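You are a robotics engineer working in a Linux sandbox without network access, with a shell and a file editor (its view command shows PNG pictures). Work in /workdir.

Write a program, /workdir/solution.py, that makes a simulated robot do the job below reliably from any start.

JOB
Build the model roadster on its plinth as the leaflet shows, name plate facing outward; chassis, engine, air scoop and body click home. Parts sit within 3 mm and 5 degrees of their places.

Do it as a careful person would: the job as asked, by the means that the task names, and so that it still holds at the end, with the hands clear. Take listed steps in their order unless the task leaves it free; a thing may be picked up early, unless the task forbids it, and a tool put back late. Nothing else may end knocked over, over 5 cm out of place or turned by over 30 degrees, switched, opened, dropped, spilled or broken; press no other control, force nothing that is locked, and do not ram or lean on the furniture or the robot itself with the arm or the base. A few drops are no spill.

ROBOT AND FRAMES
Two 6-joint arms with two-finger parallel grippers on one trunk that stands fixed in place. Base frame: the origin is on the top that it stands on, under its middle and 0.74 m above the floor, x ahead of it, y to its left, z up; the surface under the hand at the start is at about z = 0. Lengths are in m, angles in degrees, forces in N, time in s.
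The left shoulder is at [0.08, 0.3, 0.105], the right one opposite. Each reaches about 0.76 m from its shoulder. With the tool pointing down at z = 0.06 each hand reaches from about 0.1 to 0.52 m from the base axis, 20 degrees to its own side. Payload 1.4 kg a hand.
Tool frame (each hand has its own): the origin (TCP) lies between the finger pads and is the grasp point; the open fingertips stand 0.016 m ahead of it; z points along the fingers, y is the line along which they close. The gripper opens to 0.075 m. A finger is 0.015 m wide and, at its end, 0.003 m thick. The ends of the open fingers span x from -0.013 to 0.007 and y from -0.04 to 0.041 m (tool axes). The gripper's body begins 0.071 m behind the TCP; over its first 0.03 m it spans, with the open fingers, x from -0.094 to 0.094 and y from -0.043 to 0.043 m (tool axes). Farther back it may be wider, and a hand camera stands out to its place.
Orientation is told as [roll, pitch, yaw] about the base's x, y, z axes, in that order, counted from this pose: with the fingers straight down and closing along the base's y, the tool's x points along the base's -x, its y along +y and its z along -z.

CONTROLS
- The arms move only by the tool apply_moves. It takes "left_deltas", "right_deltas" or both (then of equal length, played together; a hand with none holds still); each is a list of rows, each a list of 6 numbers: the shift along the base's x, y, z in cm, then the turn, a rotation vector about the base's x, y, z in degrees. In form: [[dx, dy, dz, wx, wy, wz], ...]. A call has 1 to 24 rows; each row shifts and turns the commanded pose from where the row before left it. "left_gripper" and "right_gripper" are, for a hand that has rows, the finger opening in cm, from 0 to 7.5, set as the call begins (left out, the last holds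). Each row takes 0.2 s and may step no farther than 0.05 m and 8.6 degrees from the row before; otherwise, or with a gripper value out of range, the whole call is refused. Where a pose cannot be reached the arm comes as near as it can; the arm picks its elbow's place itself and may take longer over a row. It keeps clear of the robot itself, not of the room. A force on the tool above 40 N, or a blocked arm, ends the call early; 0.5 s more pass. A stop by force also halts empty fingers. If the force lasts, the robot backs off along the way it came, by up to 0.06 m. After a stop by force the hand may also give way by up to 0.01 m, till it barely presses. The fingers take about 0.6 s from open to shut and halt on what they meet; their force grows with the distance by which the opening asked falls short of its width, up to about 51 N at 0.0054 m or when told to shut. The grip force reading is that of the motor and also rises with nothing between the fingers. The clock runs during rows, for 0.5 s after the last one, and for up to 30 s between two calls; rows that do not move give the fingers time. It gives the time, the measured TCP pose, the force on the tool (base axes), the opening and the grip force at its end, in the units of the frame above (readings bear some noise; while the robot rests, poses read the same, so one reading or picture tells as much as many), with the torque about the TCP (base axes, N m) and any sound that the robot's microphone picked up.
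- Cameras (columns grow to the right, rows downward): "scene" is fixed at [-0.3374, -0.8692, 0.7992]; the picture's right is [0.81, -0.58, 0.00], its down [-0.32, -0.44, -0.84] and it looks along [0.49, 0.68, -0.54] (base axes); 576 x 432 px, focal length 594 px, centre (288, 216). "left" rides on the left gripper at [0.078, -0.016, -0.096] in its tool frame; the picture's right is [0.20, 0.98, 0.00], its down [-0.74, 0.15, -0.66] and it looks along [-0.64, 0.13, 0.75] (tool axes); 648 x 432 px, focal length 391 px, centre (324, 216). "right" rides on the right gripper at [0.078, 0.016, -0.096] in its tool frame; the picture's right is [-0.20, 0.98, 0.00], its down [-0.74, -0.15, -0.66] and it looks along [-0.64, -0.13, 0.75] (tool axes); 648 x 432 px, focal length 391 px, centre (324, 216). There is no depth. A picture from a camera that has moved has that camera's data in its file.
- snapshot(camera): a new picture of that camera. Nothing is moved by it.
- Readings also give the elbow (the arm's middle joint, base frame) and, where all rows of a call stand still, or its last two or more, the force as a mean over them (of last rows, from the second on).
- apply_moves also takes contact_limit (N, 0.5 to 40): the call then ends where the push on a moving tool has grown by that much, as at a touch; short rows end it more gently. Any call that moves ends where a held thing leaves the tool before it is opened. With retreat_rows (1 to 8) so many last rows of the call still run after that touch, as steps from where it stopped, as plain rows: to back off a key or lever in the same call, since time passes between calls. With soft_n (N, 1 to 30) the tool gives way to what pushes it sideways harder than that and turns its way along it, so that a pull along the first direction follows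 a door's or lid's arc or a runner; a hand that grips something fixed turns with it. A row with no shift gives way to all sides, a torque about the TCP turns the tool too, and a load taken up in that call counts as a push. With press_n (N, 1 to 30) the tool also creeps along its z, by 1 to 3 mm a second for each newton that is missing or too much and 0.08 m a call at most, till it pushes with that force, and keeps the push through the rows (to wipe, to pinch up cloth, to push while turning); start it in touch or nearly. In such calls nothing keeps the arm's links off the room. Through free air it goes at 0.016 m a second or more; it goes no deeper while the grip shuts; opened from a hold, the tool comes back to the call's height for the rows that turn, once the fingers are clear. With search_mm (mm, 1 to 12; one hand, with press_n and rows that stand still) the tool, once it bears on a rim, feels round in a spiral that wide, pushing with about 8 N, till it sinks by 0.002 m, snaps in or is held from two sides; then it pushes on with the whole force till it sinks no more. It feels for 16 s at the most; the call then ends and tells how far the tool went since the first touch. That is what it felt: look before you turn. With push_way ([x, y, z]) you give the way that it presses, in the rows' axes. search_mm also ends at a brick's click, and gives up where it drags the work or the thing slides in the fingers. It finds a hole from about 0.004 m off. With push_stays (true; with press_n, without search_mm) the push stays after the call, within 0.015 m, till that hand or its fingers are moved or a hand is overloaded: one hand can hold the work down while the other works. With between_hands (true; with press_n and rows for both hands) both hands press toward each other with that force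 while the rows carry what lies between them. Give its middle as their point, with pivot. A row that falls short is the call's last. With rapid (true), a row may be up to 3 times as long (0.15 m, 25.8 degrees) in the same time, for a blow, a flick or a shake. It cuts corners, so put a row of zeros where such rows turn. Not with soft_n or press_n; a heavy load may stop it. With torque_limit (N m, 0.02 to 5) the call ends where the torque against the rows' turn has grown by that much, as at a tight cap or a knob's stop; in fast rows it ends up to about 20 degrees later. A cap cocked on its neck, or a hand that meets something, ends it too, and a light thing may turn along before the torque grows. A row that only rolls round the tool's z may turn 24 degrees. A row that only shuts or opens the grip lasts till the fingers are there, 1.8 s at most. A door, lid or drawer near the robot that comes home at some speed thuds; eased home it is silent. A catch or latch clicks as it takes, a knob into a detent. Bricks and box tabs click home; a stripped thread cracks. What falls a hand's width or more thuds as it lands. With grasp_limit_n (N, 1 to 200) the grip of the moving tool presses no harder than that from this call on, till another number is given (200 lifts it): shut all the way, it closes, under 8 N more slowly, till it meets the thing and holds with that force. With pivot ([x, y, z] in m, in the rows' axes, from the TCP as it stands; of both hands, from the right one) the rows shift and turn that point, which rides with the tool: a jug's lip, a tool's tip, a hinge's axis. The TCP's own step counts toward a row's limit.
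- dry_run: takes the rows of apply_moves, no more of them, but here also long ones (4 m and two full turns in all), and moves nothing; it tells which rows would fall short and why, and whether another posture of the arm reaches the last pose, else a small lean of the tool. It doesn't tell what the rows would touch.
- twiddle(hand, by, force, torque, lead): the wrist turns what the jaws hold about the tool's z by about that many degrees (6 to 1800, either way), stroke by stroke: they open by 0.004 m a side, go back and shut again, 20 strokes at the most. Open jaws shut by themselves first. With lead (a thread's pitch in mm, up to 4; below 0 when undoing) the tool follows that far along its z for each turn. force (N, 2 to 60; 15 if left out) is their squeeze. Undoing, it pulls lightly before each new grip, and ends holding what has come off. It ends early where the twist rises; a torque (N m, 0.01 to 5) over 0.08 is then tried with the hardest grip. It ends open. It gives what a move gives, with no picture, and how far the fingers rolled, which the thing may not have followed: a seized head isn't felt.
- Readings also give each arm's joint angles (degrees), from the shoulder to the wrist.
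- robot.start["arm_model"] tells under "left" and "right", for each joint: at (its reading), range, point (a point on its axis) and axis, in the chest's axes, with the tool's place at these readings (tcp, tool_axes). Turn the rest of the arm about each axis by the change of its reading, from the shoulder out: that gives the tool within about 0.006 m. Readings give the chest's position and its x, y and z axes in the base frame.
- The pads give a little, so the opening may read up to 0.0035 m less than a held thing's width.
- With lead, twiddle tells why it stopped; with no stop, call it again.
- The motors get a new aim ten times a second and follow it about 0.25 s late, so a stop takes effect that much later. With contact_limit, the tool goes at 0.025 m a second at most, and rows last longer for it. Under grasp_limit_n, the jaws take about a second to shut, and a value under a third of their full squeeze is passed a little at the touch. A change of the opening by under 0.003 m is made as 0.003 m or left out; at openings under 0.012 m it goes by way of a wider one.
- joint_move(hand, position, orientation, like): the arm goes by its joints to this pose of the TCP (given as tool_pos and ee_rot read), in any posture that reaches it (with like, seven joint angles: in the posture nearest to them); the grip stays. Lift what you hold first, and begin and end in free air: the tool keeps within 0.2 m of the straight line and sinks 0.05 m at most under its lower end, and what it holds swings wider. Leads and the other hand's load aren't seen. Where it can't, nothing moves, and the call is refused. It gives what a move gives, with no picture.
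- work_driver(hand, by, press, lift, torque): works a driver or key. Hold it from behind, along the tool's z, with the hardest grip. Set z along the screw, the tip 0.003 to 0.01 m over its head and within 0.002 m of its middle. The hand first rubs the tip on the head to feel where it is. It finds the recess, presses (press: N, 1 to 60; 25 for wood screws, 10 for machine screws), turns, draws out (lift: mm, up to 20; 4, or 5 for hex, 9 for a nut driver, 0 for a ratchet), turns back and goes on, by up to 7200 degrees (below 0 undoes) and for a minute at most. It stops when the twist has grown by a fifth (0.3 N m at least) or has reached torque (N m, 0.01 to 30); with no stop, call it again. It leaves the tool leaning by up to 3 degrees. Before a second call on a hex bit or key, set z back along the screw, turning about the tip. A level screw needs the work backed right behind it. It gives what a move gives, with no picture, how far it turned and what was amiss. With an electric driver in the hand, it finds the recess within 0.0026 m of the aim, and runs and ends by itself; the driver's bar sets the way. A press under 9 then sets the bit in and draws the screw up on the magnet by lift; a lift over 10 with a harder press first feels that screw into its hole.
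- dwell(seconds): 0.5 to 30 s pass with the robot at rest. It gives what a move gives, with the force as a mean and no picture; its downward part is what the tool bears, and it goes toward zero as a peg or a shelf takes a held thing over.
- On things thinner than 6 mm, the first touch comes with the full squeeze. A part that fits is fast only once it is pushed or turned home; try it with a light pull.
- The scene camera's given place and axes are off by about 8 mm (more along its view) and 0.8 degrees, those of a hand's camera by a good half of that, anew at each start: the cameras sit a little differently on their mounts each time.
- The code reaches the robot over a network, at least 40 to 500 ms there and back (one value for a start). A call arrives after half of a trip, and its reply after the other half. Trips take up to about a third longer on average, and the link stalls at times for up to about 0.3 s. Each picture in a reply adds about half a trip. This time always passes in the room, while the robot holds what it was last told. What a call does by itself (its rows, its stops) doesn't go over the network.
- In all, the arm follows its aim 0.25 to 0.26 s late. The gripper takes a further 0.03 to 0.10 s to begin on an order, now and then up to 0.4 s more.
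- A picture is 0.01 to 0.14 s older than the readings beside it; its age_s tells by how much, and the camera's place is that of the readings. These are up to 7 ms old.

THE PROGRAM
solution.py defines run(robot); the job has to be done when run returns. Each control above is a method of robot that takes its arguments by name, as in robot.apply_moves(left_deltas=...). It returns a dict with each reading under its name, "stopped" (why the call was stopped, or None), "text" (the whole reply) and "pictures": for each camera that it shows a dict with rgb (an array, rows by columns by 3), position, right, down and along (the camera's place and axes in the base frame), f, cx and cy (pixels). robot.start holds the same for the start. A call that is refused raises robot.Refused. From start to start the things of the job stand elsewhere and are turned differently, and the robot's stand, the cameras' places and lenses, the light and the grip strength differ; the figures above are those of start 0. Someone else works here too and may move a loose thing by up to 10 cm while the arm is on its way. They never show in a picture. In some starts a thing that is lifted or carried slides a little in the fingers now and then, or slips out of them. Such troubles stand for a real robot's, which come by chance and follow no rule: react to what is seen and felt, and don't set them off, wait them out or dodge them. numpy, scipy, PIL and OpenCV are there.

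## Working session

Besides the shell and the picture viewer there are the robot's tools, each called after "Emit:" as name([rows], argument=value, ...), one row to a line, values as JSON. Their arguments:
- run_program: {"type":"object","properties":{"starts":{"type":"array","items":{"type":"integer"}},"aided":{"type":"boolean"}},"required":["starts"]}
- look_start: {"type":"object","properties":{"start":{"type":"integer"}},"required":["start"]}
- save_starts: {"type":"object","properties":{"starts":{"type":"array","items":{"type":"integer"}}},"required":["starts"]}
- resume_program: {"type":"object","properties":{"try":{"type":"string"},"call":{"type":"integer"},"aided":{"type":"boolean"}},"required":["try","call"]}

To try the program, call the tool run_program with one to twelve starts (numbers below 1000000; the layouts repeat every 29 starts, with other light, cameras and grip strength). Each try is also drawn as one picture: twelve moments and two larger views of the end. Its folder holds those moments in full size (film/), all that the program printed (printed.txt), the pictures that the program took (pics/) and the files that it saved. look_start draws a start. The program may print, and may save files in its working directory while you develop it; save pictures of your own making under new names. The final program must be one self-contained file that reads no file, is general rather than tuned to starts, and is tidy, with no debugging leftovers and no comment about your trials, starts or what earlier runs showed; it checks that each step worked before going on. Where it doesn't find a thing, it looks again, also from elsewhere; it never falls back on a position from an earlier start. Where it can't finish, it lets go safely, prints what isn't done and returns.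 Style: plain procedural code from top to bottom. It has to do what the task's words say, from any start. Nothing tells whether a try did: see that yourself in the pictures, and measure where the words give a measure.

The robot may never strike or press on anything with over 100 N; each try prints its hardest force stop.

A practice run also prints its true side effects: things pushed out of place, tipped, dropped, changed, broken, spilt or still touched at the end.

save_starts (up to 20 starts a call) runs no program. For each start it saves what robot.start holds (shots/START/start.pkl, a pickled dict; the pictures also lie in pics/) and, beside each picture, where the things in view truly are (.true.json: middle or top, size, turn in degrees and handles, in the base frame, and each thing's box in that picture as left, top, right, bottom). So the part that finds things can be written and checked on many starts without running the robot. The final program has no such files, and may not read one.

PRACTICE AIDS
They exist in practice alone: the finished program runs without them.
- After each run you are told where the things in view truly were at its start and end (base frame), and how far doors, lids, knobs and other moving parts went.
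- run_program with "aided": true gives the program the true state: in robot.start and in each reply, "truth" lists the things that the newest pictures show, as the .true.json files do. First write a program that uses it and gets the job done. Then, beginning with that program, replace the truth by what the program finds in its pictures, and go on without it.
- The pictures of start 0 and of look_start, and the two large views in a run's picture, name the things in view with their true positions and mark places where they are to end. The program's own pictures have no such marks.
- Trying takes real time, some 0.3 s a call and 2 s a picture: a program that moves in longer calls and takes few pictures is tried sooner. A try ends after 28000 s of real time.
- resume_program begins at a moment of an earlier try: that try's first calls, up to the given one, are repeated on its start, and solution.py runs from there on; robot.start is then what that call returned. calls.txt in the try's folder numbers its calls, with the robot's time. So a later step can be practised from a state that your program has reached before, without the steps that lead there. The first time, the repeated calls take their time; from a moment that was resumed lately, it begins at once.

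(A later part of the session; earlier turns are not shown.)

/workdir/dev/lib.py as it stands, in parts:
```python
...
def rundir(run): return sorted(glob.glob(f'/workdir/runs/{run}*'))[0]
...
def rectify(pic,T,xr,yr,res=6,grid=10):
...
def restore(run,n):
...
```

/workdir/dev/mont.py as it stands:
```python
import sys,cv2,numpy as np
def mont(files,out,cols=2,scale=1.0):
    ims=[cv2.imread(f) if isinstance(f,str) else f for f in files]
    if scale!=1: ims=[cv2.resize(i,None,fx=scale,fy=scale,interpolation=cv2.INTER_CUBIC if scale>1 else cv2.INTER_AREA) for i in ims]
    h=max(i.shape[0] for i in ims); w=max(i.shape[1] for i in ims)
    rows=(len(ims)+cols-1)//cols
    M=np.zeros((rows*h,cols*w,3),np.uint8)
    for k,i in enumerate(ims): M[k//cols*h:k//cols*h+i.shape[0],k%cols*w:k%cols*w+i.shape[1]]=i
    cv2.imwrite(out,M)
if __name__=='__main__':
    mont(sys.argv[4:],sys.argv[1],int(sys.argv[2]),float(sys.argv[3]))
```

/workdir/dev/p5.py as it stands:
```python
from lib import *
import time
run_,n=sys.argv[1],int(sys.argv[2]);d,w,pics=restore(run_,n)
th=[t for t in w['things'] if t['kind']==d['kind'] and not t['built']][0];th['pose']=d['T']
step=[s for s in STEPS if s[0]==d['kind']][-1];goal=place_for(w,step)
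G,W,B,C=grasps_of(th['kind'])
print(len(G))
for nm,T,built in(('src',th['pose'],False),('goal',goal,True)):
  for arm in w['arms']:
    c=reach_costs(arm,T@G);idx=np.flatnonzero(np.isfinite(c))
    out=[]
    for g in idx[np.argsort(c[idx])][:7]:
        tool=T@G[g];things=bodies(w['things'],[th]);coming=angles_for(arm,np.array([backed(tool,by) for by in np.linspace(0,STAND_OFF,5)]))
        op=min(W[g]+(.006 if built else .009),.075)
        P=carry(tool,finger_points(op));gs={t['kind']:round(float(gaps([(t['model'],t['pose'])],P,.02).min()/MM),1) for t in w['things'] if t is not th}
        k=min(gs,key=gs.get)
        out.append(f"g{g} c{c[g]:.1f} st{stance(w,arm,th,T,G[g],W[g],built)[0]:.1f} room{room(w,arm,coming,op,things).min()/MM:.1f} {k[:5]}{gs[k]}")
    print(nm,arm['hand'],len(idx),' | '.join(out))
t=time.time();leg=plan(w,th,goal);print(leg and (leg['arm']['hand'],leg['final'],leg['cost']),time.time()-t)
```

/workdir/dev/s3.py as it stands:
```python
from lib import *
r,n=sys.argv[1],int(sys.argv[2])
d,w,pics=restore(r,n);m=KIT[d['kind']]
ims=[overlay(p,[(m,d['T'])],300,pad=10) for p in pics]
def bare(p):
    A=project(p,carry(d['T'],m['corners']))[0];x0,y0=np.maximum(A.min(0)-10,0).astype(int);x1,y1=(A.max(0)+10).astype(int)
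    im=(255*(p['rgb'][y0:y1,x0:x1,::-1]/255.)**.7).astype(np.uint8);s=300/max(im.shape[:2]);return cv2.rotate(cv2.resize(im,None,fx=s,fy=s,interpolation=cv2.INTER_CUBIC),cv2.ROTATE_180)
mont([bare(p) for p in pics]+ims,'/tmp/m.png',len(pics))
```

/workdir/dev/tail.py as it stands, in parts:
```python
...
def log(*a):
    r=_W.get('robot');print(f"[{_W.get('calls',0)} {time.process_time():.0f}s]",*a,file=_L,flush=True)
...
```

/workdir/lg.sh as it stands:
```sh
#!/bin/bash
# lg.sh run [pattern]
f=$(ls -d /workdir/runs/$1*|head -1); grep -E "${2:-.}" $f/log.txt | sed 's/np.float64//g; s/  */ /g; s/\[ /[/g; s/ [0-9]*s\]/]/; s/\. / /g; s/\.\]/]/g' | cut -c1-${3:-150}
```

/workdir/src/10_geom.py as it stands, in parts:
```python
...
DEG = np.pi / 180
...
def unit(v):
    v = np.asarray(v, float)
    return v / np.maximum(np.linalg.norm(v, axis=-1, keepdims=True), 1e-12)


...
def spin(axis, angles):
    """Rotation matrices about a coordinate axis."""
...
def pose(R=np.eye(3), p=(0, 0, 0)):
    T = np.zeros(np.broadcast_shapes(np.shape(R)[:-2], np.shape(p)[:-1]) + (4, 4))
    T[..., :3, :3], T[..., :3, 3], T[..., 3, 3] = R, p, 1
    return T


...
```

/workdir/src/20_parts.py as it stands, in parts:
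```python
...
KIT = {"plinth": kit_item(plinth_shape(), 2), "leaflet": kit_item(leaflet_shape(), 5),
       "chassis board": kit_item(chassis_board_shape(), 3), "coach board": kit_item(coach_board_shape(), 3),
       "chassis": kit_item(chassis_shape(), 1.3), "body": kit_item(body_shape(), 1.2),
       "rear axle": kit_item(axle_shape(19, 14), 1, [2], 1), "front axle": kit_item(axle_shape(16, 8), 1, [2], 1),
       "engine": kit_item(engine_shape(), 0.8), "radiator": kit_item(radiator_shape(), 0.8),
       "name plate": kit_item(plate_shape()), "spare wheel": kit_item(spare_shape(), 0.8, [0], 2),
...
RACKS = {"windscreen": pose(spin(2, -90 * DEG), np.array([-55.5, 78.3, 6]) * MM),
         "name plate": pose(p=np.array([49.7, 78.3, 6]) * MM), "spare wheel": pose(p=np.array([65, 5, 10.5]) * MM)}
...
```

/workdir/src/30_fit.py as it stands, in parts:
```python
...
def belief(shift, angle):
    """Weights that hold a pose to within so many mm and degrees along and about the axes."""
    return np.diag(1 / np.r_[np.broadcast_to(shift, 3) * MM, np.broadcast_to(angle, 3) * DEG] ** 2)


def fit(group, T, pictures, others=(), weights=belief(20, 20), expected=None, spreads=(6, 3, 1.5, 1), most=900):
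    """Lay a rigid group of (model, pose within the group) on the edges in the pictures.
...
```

Emit:
run_program(starts=[0,5,6,9,3,11])

```text
start 0: the program ran to its end; ended at 1992 s after 863 calls; force stops 0; side effects: none; picture: runs/017_start0/film.png
truly, at the start (base frame, m): model plinth middle [0.239, 0.018, 0.019], turned -114.0 degrees; thin-tyred axle middle [0.39, 0.371, 0.022], turned 114.0 degrees; fat-tyred axle middle [0.258, 0.206, 0.025], turned -101.0 degrees; model radiator middle [0.402, 0.144, 0.015], turned -93.0 degrees; bucket seat middle [0.39, 0.035, 0.016], turned -85.0 degrees; bucket seat middle [0.353, -0.25, 0.022], turned 96.0 degrees; spare wheel middle [0.317, -0.322, 0.015], turned -86.0 degrees; model windscreen middle [0.382, -0.197, 0.02], turned -176.0 degrees; name plate middle [0.388, -0.302, 0.019], turned -86.0 degrees; model chassis middle [0.226, 0.349, 0.019], turned 58.0 degrees; model engine middle [0.422, 0.233, 0.017], turned 173.0 degrees; air scoop middle [0.381, 0.289, 0.014], turned -132.0 degrees; roadster body middle [0.224, -0.238, 0.023], turned -169.0 degrees; chassis parts board middle [0.33, 0.29, 0.005], turned -90.0 degrees; coach parts board middle [0.308, -0.257, 0.008], turned -86.0 degrees; flannel middle [0.276, 0.55, 0.016], its own corners [[0.392, 0.6, 0.001], [0.328, 0.517, 0.001], [0.198, 0.481, 0.001], [0.202, 0.631, 0.001]], 33% lying open
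truly, at the end (base frame, m): model plinth middle [0.239, 0.018, 0.019], turned -114.0 degrees; thin-tyred axle middle [0.219, -0.045, 0.03], turned 66.0 degrees; fat-tyred axle middle [0.27, 0.067, 0.033], turned -114.0 degrees; model radiator middle [0.213, -0.059, 0.057], turned -114.0 degrees; spare wheel middle [0.272, 0.073, 0.073], turned -15.0 degrees; name plate middle [0.388, -0.303, 0.019], turned -87.0 degrees; model chassis middle [0.244, 0.011, 0.041], turned -114.0 degrees; model engine middle [0.225, -0.032, 0.053], turned -114.0 degrees; air scoop middle [0.226, -0.031, 0.067], turned -114.0 degrees; roadster body middle [0.258, 0.042, 0.059], turned -114.0 degrees; flannel middle [0.276, 0.55, 0.016], its own corners [[0.392, 0.6, 0.001], [0.328, 0.517, 0.001], [0.198, 0.481, 0.001], [0.202, 0.631, 0.001]], 33% lying open; coach parts board middle [0.307, -0.258, 0.008], turned -87.0 degrees; chassis parts board middle [0.33, 0.29, 0.005], turned -90.0 degrees; roadster leaflet middle [0.56, -0.021, 0.133], turned -90.0 degrees

start 5: the program ran to its end; ended at 1712 s after 899 calls; force stops 0; side effects: none; picture: runs/017_start5/film.png
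truly, at the start (base frame, m): model plinth middle [0.274, 0.076, 0.019], turned -89.0 degrees; thin-tyred axle middle [0.336, 0.404, 0.022], turned 0.0 degrees; fat-tyred axle middle [0.314, 0.278, 0.026], turned -147.0 degrees; model radiator middle [0.289, 0.407, 0.021], turned -170.0 degrees; bucket seat middle [0.35, -0.069, 0.02], turned -76.0 degrees; bucket seat middle [0.449, -0.099, 0.02], turned -33.0 degrees; model windscreen middle [0.408, -0.135, 0.02], turned -180.0 degrees; name plate middle [0.408, -0.24, 0.019], turned -90.0 degrees; model chassis middle [0.211, 0.327, 0.017], turned 81.0 degrees; model engine middle [0.452, 0.396, 0.015], turned 17.0 degrees; air scoop middle [0.408, 0.34, 0.014], turned -90.0 degrees; roadster body middle [0.227, -0.115, 0.023], turned -4.0 degrees; chassis parts board middle [0.33, 0.34, 0.005], turned -90.0 degrees; coach parts board middle [0.33, -0.19, 0.008], turned -90.0 degrees; roadster leaflet middle [0.57, 0.07, 0.133], turned -90.0 degrees; flannel middle [0.276, 0.6, 0.016], its own corners [[0.392, 0.65, 0.001], [0.328, 0.567, 0.001], [0.198, 0.531, 0.001], [0.202, 0.681, 0.001]], 33% lying open
truly, at the end (base frame, m): model plinth middle [0.274, 0.076, 0.019], turned -89.0 degrees; thin-tyred axle middle [0.283, 0.011, 0.03], turned -89.0 degrees; fat-tyred axle middle [0.281, 0.133, 0.033], turned -89.0 degrees; model radiator middle [0.284, -0.005, 0.057], turned -89.0 degrees; bucket seat middle [0.293, 0.106, 0.063], turned -89.0 degrees; bucket seat middle [0.27, 0.105, 0.063], turned -88.0 degrees; spare wheel middle [0.28, 0.139, 0.073], turned 60.0 degrees; model windscreen middle [0.282, 0.071, 0.073], turned 91.0 degrees; name plate middle [0.407, -0.24, 0.019], turned -90.0 degrees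; model chassis middle [0.282, 0.072, 0.041], turned -89.0 degrees; model engine middle [0.283, 0.025, 0.053], turned -90.0 degrees; air scoop middle [0.283, 0.026, 0.067], turned -89.0 degrees; roadster body middle [0.281, 0.106, 0.059], turned -89.0 degrees; flannel middle [0.276, 0.6, 0.016], its own corners [[0.392, 0.65, 0.001], [0.328, 0.567, 0.001], [0.197, 0.531, 0.001], [0.202, 0.681, 0.001]], 33% lying open; chassis parts board middle [0.33, 0.34, 0.005], turned -90.0 degrees; coach parts board middle [0.329, -0.19, 0.008], turned -90.0 degrees

start 6: the program ran to its end; ended at 1829 s after 1021 calls; force stops 0; side effects: none; picture: runs/017_start6/film.png
truly, at the start (base frame, m): model plinth middle [0.371, 0.062, 0.019], turned 16.0 degrees; thin-tyred axle middle [0.387, 0.407, 0.022], turned -1.0 degrees; fat-tyred axle middle [0.384, 0.283, 0.025], turned -1.0 degrees; model radiator middle [0.391, 0.199, 0.015], turned -85.0 degrees; bucket seat middle [0.415, -0.079, 0.022], turned 98.0 degrees; bucket seat middle [0.409, -0.19, 0.022], turned 25.0 degrees; spare wheel middle [0.387, -0.26, 0.015], turned -85.0 degrees; model windscreen middle [0.45, -0.134, 0.02], turned -175.0 degrees; name plate middle [0.459, -0.239, 0.019], turned -85.0 degrees; model chassis middle [0.28, 0.288, 0.019], turned 118.0 degrees; model engine middle [0.489, 0.399, 0.017], turned -173.0 degrees; air scoop middle [0.486, 0.244, 0.014], turned 137.0 degrees; roadster body middle [0.289, -0.141, 0.023], turned -143.0 degrees; chassis parts board middle [0.38, 0.343, 0.005], turned -91.0 degrees; coach parts board middle [0.377, -0.195, 0.008], turned -85.0 degrees; roadster leaflet middle [0.613, 0.047, 0.133], turned -90.0 degrees
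truly, at the end (base frame, m): model plinth middle [0.371, 0.062, 0.019], turned 16.0 degrees; thin-tyred axle middle [0.432, 0.088, 0.03], turned 16.0 degrees; fat-tyred axle middle [0.314, 0.053, 0.033], turned -164.0 degrees; model radiator middle [0.447, 0.091, 0.057], turned 16.0 degrees; bucket seat middle [0.343, 0.05, 0.063], turned 16.0 degrees; bucket seat middle [0.337, 0.072, 0.063], turned 14.0 degrees; spare wheel middle [0.309, 0.052, 0.073], turned -10.0 degrees; model windscreen middle [0.374, 0.071, 0.073], turned -165.0 degrees; name plate middle [0.458, -0.239, 0.019], turned -85.0 degrees; model chassis middle [0.373, 0.07, 0.041], turned 16.0 degrees; model engine middle [0.419, 0.083, 0.053], turned 17.0 degrees; air scoop middle [0.417, 0.083, 0.067], turned 16.0 degrees; roadster body middle [0.34, 0.061, 0.059], turned 16.0 degrees; orange t-shirt middle [0.115, -0.666, 0.026], its own corners (two of the hem, then the upper outer ends) [[0.026, -0.619, 0.002], [0.143, -0.737, 0.002], [0.162, -0.715, 0.016], [0.093, -0.592, 0.001]], the middle of its top edge [0.223, -0.73, 0.008], 20% lying open; coach parts board middle [0.376, -0.196, 0.008], turned -85.0 degrees

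start 9: the program ran to its end; ended at 2282 s after 1158 calls; force stops 0; side effects: none; picture: runs/017_start9/film.png
truly, at the start (base frame, m): model plinth middle [0.365, 0.007, 0.019], turned 166.0 degrees; thin-tyred axle middle [0.386, 0.304, 0.022], turned 0.0 degrees; fat-tyred axle middle [0.384, 0.18, 0.025], turned 0.0 degrees; model radiator middle [0.475, 0.152, 0.021], turned -74.0 degrees; bucket seat middle [0.408, -0.175, 0.019], turned 11.0 degrees; bucket seat middle [0.495, -0.224, 0.022], turned 129.0 degrees; spare wheel middle [0.395, -0.365, 0.015], turned -92.0 degrees; model windscreen middle [0.472, -0.247, 0.02], turned 178.0 degrees; name plate middle [0.469, -0.352, 0.019], turned -92.0 degrees; model chassis middle [0.265, 0.304, 0.018], turned -141.0 degrees; model engine middle [0.482, 0.33, 0.017], turned -5.0 degrees; air scoop middle [0.302, 0.167, 0.014], turned 142.0 degrees; roadster body middle [0.297, -0.27, 0.023], turned -179.0 degrees; coach parts board middle [0.393, -0.3, 0.008], turned -92.0 degrees; chassis parts board middle [0.38, 0.24, 0.005], turned -90.0 degrees; flannel middle [0.326, 0.5, 0.016], its own corners [[0.442, 0.55, 0.001], [0.378, 0.467, 0.001], [0.248, 0.431, 0.001], [0.252, 0.581, 0.001]], 33% lying open
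truly, at the end (base frame, m): model plinth middle [0.366, 0.008, 0.019], turned 166.0 degrees; thin-tyred axle middle [0.3, 0.017, 0.03], turned -14.0 degrees; fat-tyred axle middle [0.422, -0.007, 0.033], turned 166.0 degrees; model radiator middle [0.285, 0.02, 0.057], turned 166.0 degrees; bucket seat middle [0.5, 0.012, 0.012], turned -43.0 degrees; bucket seat middle [0.387, -0.02, 0.057], turned 166.0 degrees; spare wheel middle [0.396, -0.365, 0.015], turned -92.0 degrees; model windscreen middle [0.472, -0.247, 0.02], turned 178.0 degrees; name plate middle [0.469, -0.352, 0.019], turned -92.0 degrees; model chassis middle [0.36, 0.001, 0.041], turned 166.0 degrees; model engine middle [0.314, 0.013, 0.053], turned 165.0 degrees; air scoop middle [0.315, 0.012, 0.067], turned 166.0 degrees; roadster body middle [0.301, -0.265, 0.023], turned -178.0 degrees; coach parts board middle [0.393, -0.3, 0.008], turned -92.0 degrees; flannel middle [0.326, 0.5, 0.016], its own corners [[0.442, 0.55, 0.001], [0.378, 0.467, 0.001], [0.247, 0.431, 0.001], [0.252, 0.581, 0.001]], 33% lying open; chassis parts board middle [0.38, 0.24, 0.005], turned -90.0 degrees

start 3: the program ran to its end; ended at 1166 s after 606 calls; force stops 0; side effects: none; picture: runs/017_start3/film.png
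truly, at the start (base frame, m): model plinth middle [0.379, -0.068, 0.019], turned -94.0 degrees; thin-tyred axle middle [0.386, 0.254, 0.022], turned 0.0 degrees; fat-tyred axle middle [0.384, 0.13, 0.025], turned 0.0 degrees; model radiator middle [0.462, 0.207, 0.021], turned -140.0 degrees; bucket seat middle [0.38, -0.217, 0.02], turned 77.0 degrees; bucket seat middle [0.391, -0.347, 0.022], turned -104.0 degrees; spare wheel middle [0.401, -0.403, 0.015], turned -89.0 degrees; model windscreen middle [0.472, -0.281, 0.02], turned -179.0 degrees; name plate middle [0.474, -0.386, 0.019], turned -89.0 degrees; model chassis middle [0.274, 0.266, 0.019], turned -58.0 degrees; model engine middle [0.458, 0.264, 0.017], turned -90.0 degrees; air scoop middle [0.274, 0.149, 0.014], turned 74.0 degrees; roadster body middle [0.327, -0.406, 0.023], turned -87.0 degrees; coach parts board middle [0.395, -0.338, 0.008], turned -89.0 degrees; chassis parts board middle [0.38, 0.19, 0.005], turned -90.0 degrees; flannel middle [0.326, 0.45, 0.016], its own corners [[0.442, 0.5, 0.001], [0.378, 0.417, 0.001], [0.248, 0.381, 0.001], [0.252, 0.531, 0.001]], 33% lying open
truly, at the end (base frame, m): model plinth middle [0.379, -0.068, 0.019], turned -94.0 degrees; thin-tyred axle middle [0.382, -0.134, 0.03], turned 87.0 degrees; fat-tyred axle middle [0.389, -0.01, 0.033], turned 86.0 degrees; model radiator middle [0.381, -0.149, 0.057], turned -93.0 degrees; bucket seat middle [0.399, -0.04, 0.063], turned -93.0 degrees; bucket seat middle [0.377, -0.038, 0.063], turned -94.0 degrees; spare wheel middle [0.401, -0.403, 0.015], turned -89.0 degrees; model windscreen middle [0.472, -0.282, 0.02], turned -179.0 degrees; name plate middle [0.474, -0.386, 0.019], turned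 -89.0 degrees; model chassis middle [0.386, -0.072, 0.041], turned -93.0 degrees; model engine middle [0.383, -0.12, 0.053], turned -94.0 degrees; air scoop middle [0.383, -0.118, 0.067], turned -94.0 degrees; roadster body middle [0.388, -0.039, 0.059], turned -94.0 degrees; flannel middle [0.326, 0.45, 0.016], its own corners [[0.442, 0.5, 0.001], [0.378, 0.417, 0.001], [0.248, 0.381, 0.001], [0.252, 0.531, 0.001]], 33% lying open; coach parts board middle [0.395, -0.338, 0.008], turned -89.0 degrees; chassis parts board middle [0.379, 0.189, 0.005], turned -90.0 degrees
Not done: the spare wheel and the steps after it.

start 11: the program ran to its end; ended at 1807 s after 887 calls; force stops 0; side effects: none; picture: runs/017_start11/film.png
truly, at the start (base frame, m): model plinth middle [0.27, 0.105, 0.019], turned -173.0 degrees; thin-tyred axle middle [0.339, 0.402, 0.022], turned 2.0 degrees; fat-tyred axle middle [0.342, 0.278, 0.025], turned 2.0 degrees; model radiator middle [0.415, 0.23, 0.021], turned -91.0 degrees; bucket seat middle [0.365, -0.075, 0.019], turned -16.0 degrees; bucket seat middle [0.276, -0.289, 0.022], turned -153.0 degrees; spare wheel middle [0.338, -0.261, 0.015], turned -89.0 degrees; model windscreen middle [0.409, -0.141, 0.02], turned -179.0 degrees; name plate middle [0.41, -0.246, 0.019], turned -89.0 degrees; model chassis middle [0.242, 0.294, 0.019], turned 81.0 degrees; model engine middle [0.426, 0.274, 0.017], turned -22.0 degrees; air scoop middle [0.379, 0.364, 0.014], turned 84.0 degrees; roadster body middle [0.259, -0.145, 0.023], turned 102.0 degrees; chassis parts board middle [0.335, 0.338, 0.005], turned -88.0 degrees; coach parts board middle [0.332, -0.196, 0.008], turned -89.0 degrees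; roadster leaflet middle [0.567, -0.014, 0.133], turned -90.0 degrees
truly, at the end (base frame, m): model plinth middle [0.27, 0.105, 0.019], turned -173.0 degrees; thin-tyred axle middle [0.206, 0.09, 0.03], turned 7.0 degrees; fat-tyred axle middle [0.329, 0.104, 0.033], turned 7.0 degrees; model radiator middle [0.19, 0.088, 0.057], turned -174.0 degrees; bucket seat middle [0.299, 0.113, 0.063], turned -173.0 degrees; bucket seat middle [0.301, 0.09, 0.063], turned -174.0 degrees; spare wheel middle [0.334, 0.105, 0.073], turned -99.0 degrees; model windscreen middle [0.266, 0.097, 0.073], turned -173.0 degrees; name plate middle [0.41, -0.246, 0.019], turned -89.0 degrees; model chassis middle [0.267, 0.097, 0.041], turned -173.0 degrees; model engine middle [0.22, 0.092, 0.053], turned -173.0 degrees; air scoop middle [0.221, 0.092, 0.067], turned -174.0 degrees; roadster body middle [0.301, 0.101, 0.059], turned -173.0 degrees; flannel middle [0.276, 0.6, 0.016], its own corners [[0.392, 0.65, 0.001], [0.328, 0.567, 0.001], [0.198, 0.531, 0.001], [0.202, 0.681, 0.001]], 33% lying open; chassis parts board middle [0.336, 0.338, 0.005], turned -88.0 degrees; coach parts board middle [0.331, -0.197, 0.008], turned -89.0 degrees
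```

```bash
cd /workdir; cat > sm.py <<'EOF'
import sys,glob,re
for r in sys.argv[1:]:
  for d in sorted(glob.glob(f'/workdir/runs/{r}*')):
    out=[];cur=''
    for l in open(d+'/log.txt'):
        m=re.match(r'\[(\d+) (\d+)s\] (.*)',l)
        if not m: cur+=' ?'+l.strip()[:80];continue
        c,t,x=m.groups();x=x.strip()
        if x.startswith('survey'): cur+='S'
        elif x.startswith('inspect'): cur+='i'
        elif x.startswith('PLAN'): cur+='[none]' if 'none' in x else '['+('L' if ' left ' in x else 'R')+('~' if 'lay-by' in x else '')+re.search(r'width (\d+)',x)[1]+' '+'/'.join(re.search(r'tilt (\d+) (\d+)',x).groups())+']'
        elif x.startswith('gripped'): cur+='g'
        elif x.startswith('hover'): cur+='v'
        elif x.startswith('down') and int(x.split()[2]): cur+='w'
        elif x.startswith('check'): cur+='c'
        elif x.startswith('!!'): cur+='*' if x.endswith("snap'] None") else '{'+c+' '+x[3:110]+'}'
        elif x.startswith('DONE'): out.append(f'{x[5:9]}@{c}:{cur}');cur=''
        elif x.startswith('END'): out.append(f'{cur} END {c}c {x[4:]}p {t}s')
        elif x.startswith(('CAPPED','Trace')): cur+=x[:6]
    print(d.split('/')[-1],' '.join(out))
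EOF
python sm.py 017
```

```text
017_start0 rear@81:Si[L6 1/0]gvc fron@122:i[L6 0/15]gvc chas@167:i[L50 0/0]gv* engi@226:i[L35 7/6]gvwwwv* radi@272:i[L30 15/15]gvc air @313:i[L22 7/7]gvww* seat@362:i[R7 7/7]gvwwcc seat@405:i[L7 14/15]gvc body@454:i[R58 7/7]gv* spar@529:i[R30 14/15]i[R30 14/15]i[R30 14/15]gvwwwvwwc wind@574:i[R4 6/7]gvc ii[none]Sii[none]Sii[none]Sii[none]Sii[none]Sii[none]CAPPED END 862c 231p 323s
017_start11 rear@77:Si[L6 1/0]gvc fron@116:i[L6 1/0]gvc chas@161:i[L50 0/0]gv* engi@202:i[L36 0/0]gvw* radi@247:i[L30 0/0]gvc air @290:i[L14 0/0]gvw* seat@337:i[R20 22/22]gvwwwc seat@461:i[L~7 10/7]gi[R7 22/22]gvwwwvwwwvwwwvc body@517:i[L58 14/14]gvw* spar@607:i[R30 22/22]i[R30 22/22]i[R30 22/22]i[R30 22/22]i[R30 22/22]i[R30 22/22]gvwwc wind@652:i[R4 14/14]gvwc ii[none]Sii[none]Sii[none]Sii[none]Sii[none]CAPPED END 886c 231p 358s
017_start3 rear@83:Si[L6 0/15]gvc fron@126:i[L6 7/30]gvc chas@170:i[L50 22/22]gv* engi@215:i[L36 29/30]gvww* radi@300:i[L~11 7/7]gi[R30 7/7]gvwc air @379:i[L~14 1/0]gi[R22 7/7]gv* seat@451:i[R~7 15/0]gi[R7 14/15]gvc seat@493:i[R7 22/22]gvwcc body@541:i[R58 7/7]gv* i[R30 14/15]i[R30 14/15]i[R30 14/15]i[R30 14/15]i[R30 14/15]i[R30 14/15]i[R30 14/15] END 605c 132p 264s
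017_start5 rear@78:Si[L6 1/0]gvc fron@116:i[L6 5/0]gvc chas@165:i[L50 7/0]gv* engi@299:i[L36 5/14]gvwwwvwwwvwwwvwwwvwwwvww* radi@339:i[L11 7/7]gvwwc air @381:i[L14 7/7]gv* seat@421:i[L7 19/0]gvcc seat@466:i[R7 24/30]gvwc body@515:i[L58 7/7]gv* spar@563:i[R30 22/22]gvwwc wind@606:i[R4 22/22]gvc ii[none]Sii[none]Sii[none]Sii[none]Sii[none]Sii[none]CAPPED END 898c 231p 263s
017_start6 rear@79:Si[L6 2/0]gvc fron@118:i[L6 0/14]gvc chas@237:i[L50 0/0]gSi[L50 0/0]gv* engi@509:i[L35 15/14]gvwwwvwwwvwwwvwwwvwwwvwwwvwwwSi[L35 8/7]gvwwwvwwwv* radi@555:i[L30 15/14]gvwwc air @594:i[L22 14/15]gvw* seat@636:i[R7 15/14]gvc seat@685:i[L7 30/30]gvwc body@762:i[R~58 0/0]gi[L58 7/7]gv* spar@806:i[R30 7/8]gvcc wind@847:i[R4 21/22]gvc ii[none]Sii[none]Sii[none]Sii[none]CAPPED END 1020c 231p 258s
017_start9 rear@79:Si[L6 5/15]gvc fron@129:i[L6 0/0]i[L6 0/0]gvc chas@178:i[L50 10/7]gv* engi@296:i[L35 0/1]gSi[L35 0/0]gv* radi@341:i[L11 7/7]gvc air @387:i[L22 7/7]gvw* seat@478:i[R~7 5/14]gi[R7 15/15]i[R7 14/15]gvc seat@540:i[R7 15/14]gvwwwvwc i[R58 14/14]gvwwwvwwwvwwwvwwwvwwwvwwwvwwwSi[R58 14/14]gvwwwvwwwvwwwSi[R58 14/14]gvwwwvwwwvwwwvwwwvwwwvwwwvwwwSi[R58 14/14]gSi[R58 14/14]CAPPED END 1157c 231p 151s
```

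```bash
cd /workdir; ./lg.sh 017_start5 "inspect name" | head -2; ./lg.sh 017_start3 | sed -n '/DONE body/,$p' | head -8; ./lg.sh 017_start11 | sed -n '/DONE body/,/DONE spare/p' | grep -E "refit spare|down|check"; cd dev; n=$(../lg.sh 017_start5 "inspect name" | head -1 | grep -o '#[0-9]*' | tr -d '#'); python p5.py 017_start5 $n | cut -c1-400; python s3.py 017_start5 $((n+1))
```

```text
[612] inspect name plate #106 [417 -237 20] yaw -90 up [0.0, -0.01, -1.0] [(1.56, 0), (1.56, 179), (1.53, 179), (1.53, 179)] 2.3
[618] inspect name plate #107 [417 -237 20] yaw -90 up [0.0, -0.0, -1.0] [(1.65, 0), (1.64, 179), (1.61, 179), (1.61, 179)] 3.6
[541] DONE body
[548] inspect spare wheel #90 [407 -407 11] yaw -31 up [0.0, 0.0, 1.0] [(1.01, 0), (0.91, 0)] 3.2
[548] PLAN spare wheel right final width 30 tilt 14 15 cost 2.7
[551] refit spare wheel #91 0.42 [-0 0.2 0 0.2 0.1 -0.5]
[557] inspect spare wheel #92 [405 -408 11] yaw -172 up [0.0, 0.0, 1.0] [(0.98, 0), (0.83, 0)] 3.2
[557] PLAN spare wheel right final width 30 tilt 14 15 cost 2.8
[559] refit spare wheel #93 0.45 [0.2 0.3 0 0.1 -0.1 -0 ]
[565] inspect spare wheel #94 [404 -405 10] yaw -91 up [0.0, 0.0, 1.0] [(0.94, 0)] 3.3
[528] refit spare wheel #87 0.38 [0.5 -1.1 0.2 -0.6 0 0.2]
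[537] refit spare wheel #89 0.37 [0 -1.6 0.1 -0.2 0.2 0.2]
[546] refit spare wheel #91 0.35 [-0.3 -1.6 0.1 -0.2 0.1 -0.1]
[555] refit spare wheel #93 0.36 [-0.4 -1.5 0.1 -0.3 0.2 0.1]
[564] refit spare wheel #95 0.39 [0.4 -1.7 0.1 -0.3 -0.1 -0 ]
[572] refit spare wheel #97 0.79 [2.9 1.9 0.3 0.2 -0.6 0.1]
[597] down 0 0 [-0.2 0.1 6.5 0.4 -0.2 0 ] 28.7
[598] down 3 0 [0.8 -0.6 6 -0.3 0.2 -0 ] 28.7
[599] down 3 4 [1.2 -0.6 6.2 -0.2 0.3 -0 ] 28.7
[600] down 2 7 [2.3 -0.1 1.4 -0.3 0.6 -0 ] 28.7
[601] down 6 0 [2.5 -0.6 -1.1 -0.2 0.6 -0 ] 28.7
[602] down 1 0 [3 -0.4 0.6 -0.1 0.3 -0 ] 28.7
[607] check #104 [0.8399999737739563, 0.4399999976158142] [1.8 0.8 -1.1 0.1 -0.4 0 ]
288
src left 1 g55 c5.4 stinf room-9.5 coach-0.3
src right 42 g0 c0.1 stinf room-0.3 coach-0.3 | g48 c0.1 stinf room-0.3 coach-0.2 | g156 c0.1 st0.0 room5.0 coach5.0 | g252 c0.1 st0.0 room4.0 coach4.0 | g95 c0.1 stinf room-0.3 coach-0.2 | g1 c0.1 stinf room-0.3 coach-0.3 | g251 c0.2 stinf room3.6 coach3.6
goal left 53 g24 c0.1 st0.1 room3.4 plint3.4 | g180 c0.1 stinf room-1.4 body-1.5 | g276 c0.1 st2.1 room1.5 seat1.5 | g179 c0.1 stinf room-5.8 body-5.8 | g275 c0.1 stinf room-1.1 seat-1.1 | g25 c0.1 st0.3 room3.0 plint3.0 | g23 c0.2 st0.4 room2.8 plint2.8
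goal right 44 g180 c0.1 stinf room-1.4 body-1.5 | g276 c0.1 st3.8 room1.5 seat1.5 | g72 c0.2 stinf room3.4 plint3.4 | g181 c0.2 st0.2 room3.9 seat3.9 | g277 c0.2 st0.4 room8.7 seat8.7 | g73 c0.2 st0.4 room2.8 plint2.8 | g230 c0.4 st0.1 room13.4 plint13.4
None 23.667255878448486
```

View /tmp/m.png

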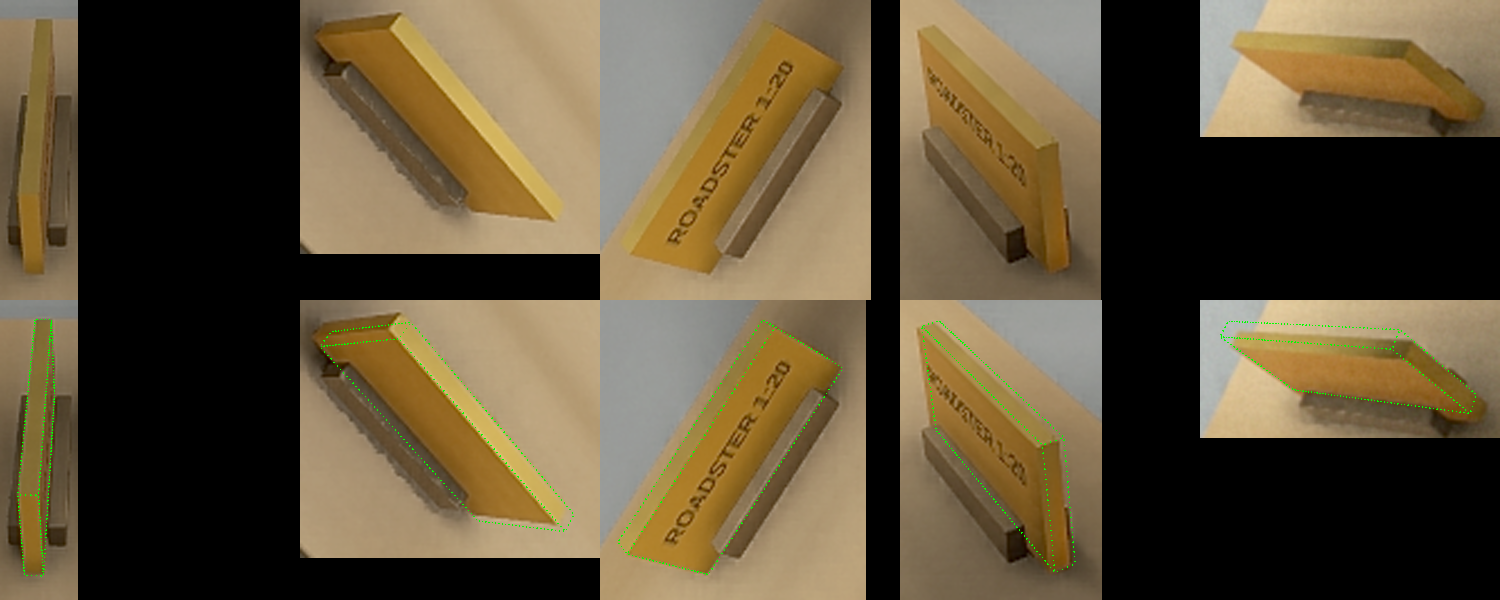

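```bash
cd /workdir/dev; cat > s5.py <<'EOF'
from lib import *
import re
ims=[]
for r in ('017_start5','017_start0','017_start6','017_start11'):
    n=[int(m[1]) for l in open(rundir(r)+'/log.txt') if (m:=re.search(r'inspect name plate #(\d+)',l))][1]
    d,w,pics=restore(r,n);m=KIT['name plate'];b=w['things'][1];T0=b['pose']@RACKS['name plate']
    best=max(pics,key=lambda p:-unit(p['pose'][:3,3]-T0[:3,3])@T0[:3,1])
    T=fit([(m,np.eye(4))],T0,[best],[(b['model'],b['pose'])],belief(3,1),None,(6,3,1.5,1))[0]
    ims.append(rectify(best,T@pose(spin(0,90*DEG),(0,-.002,0)),(-30,30),(-2,28),12,5))
mont(ims,'/tmp/m.png',2)
EOF
python s5.py; cd ../runs; python ../dev/mont.py /tmp/m2.png 4 0.8 017_start3/o/091.jpg 017_start11/o/087.jpg 017_start11/o/097.jpg 017_start11/o/098.jpg 017_start11/o/099.jpg 017_start11/o/101.jpg 017_start11/o/104.jpg; python ../dev/mont.py /tmp/m3.png 1 1.2 017_start3/o/090.jpg 017_start11/o/086.jpg;  python ../dev/mont.py /tmp/m2.png 1 1 /tmp/m2.png /tmp/m3.png
```

```text
(no output)
```

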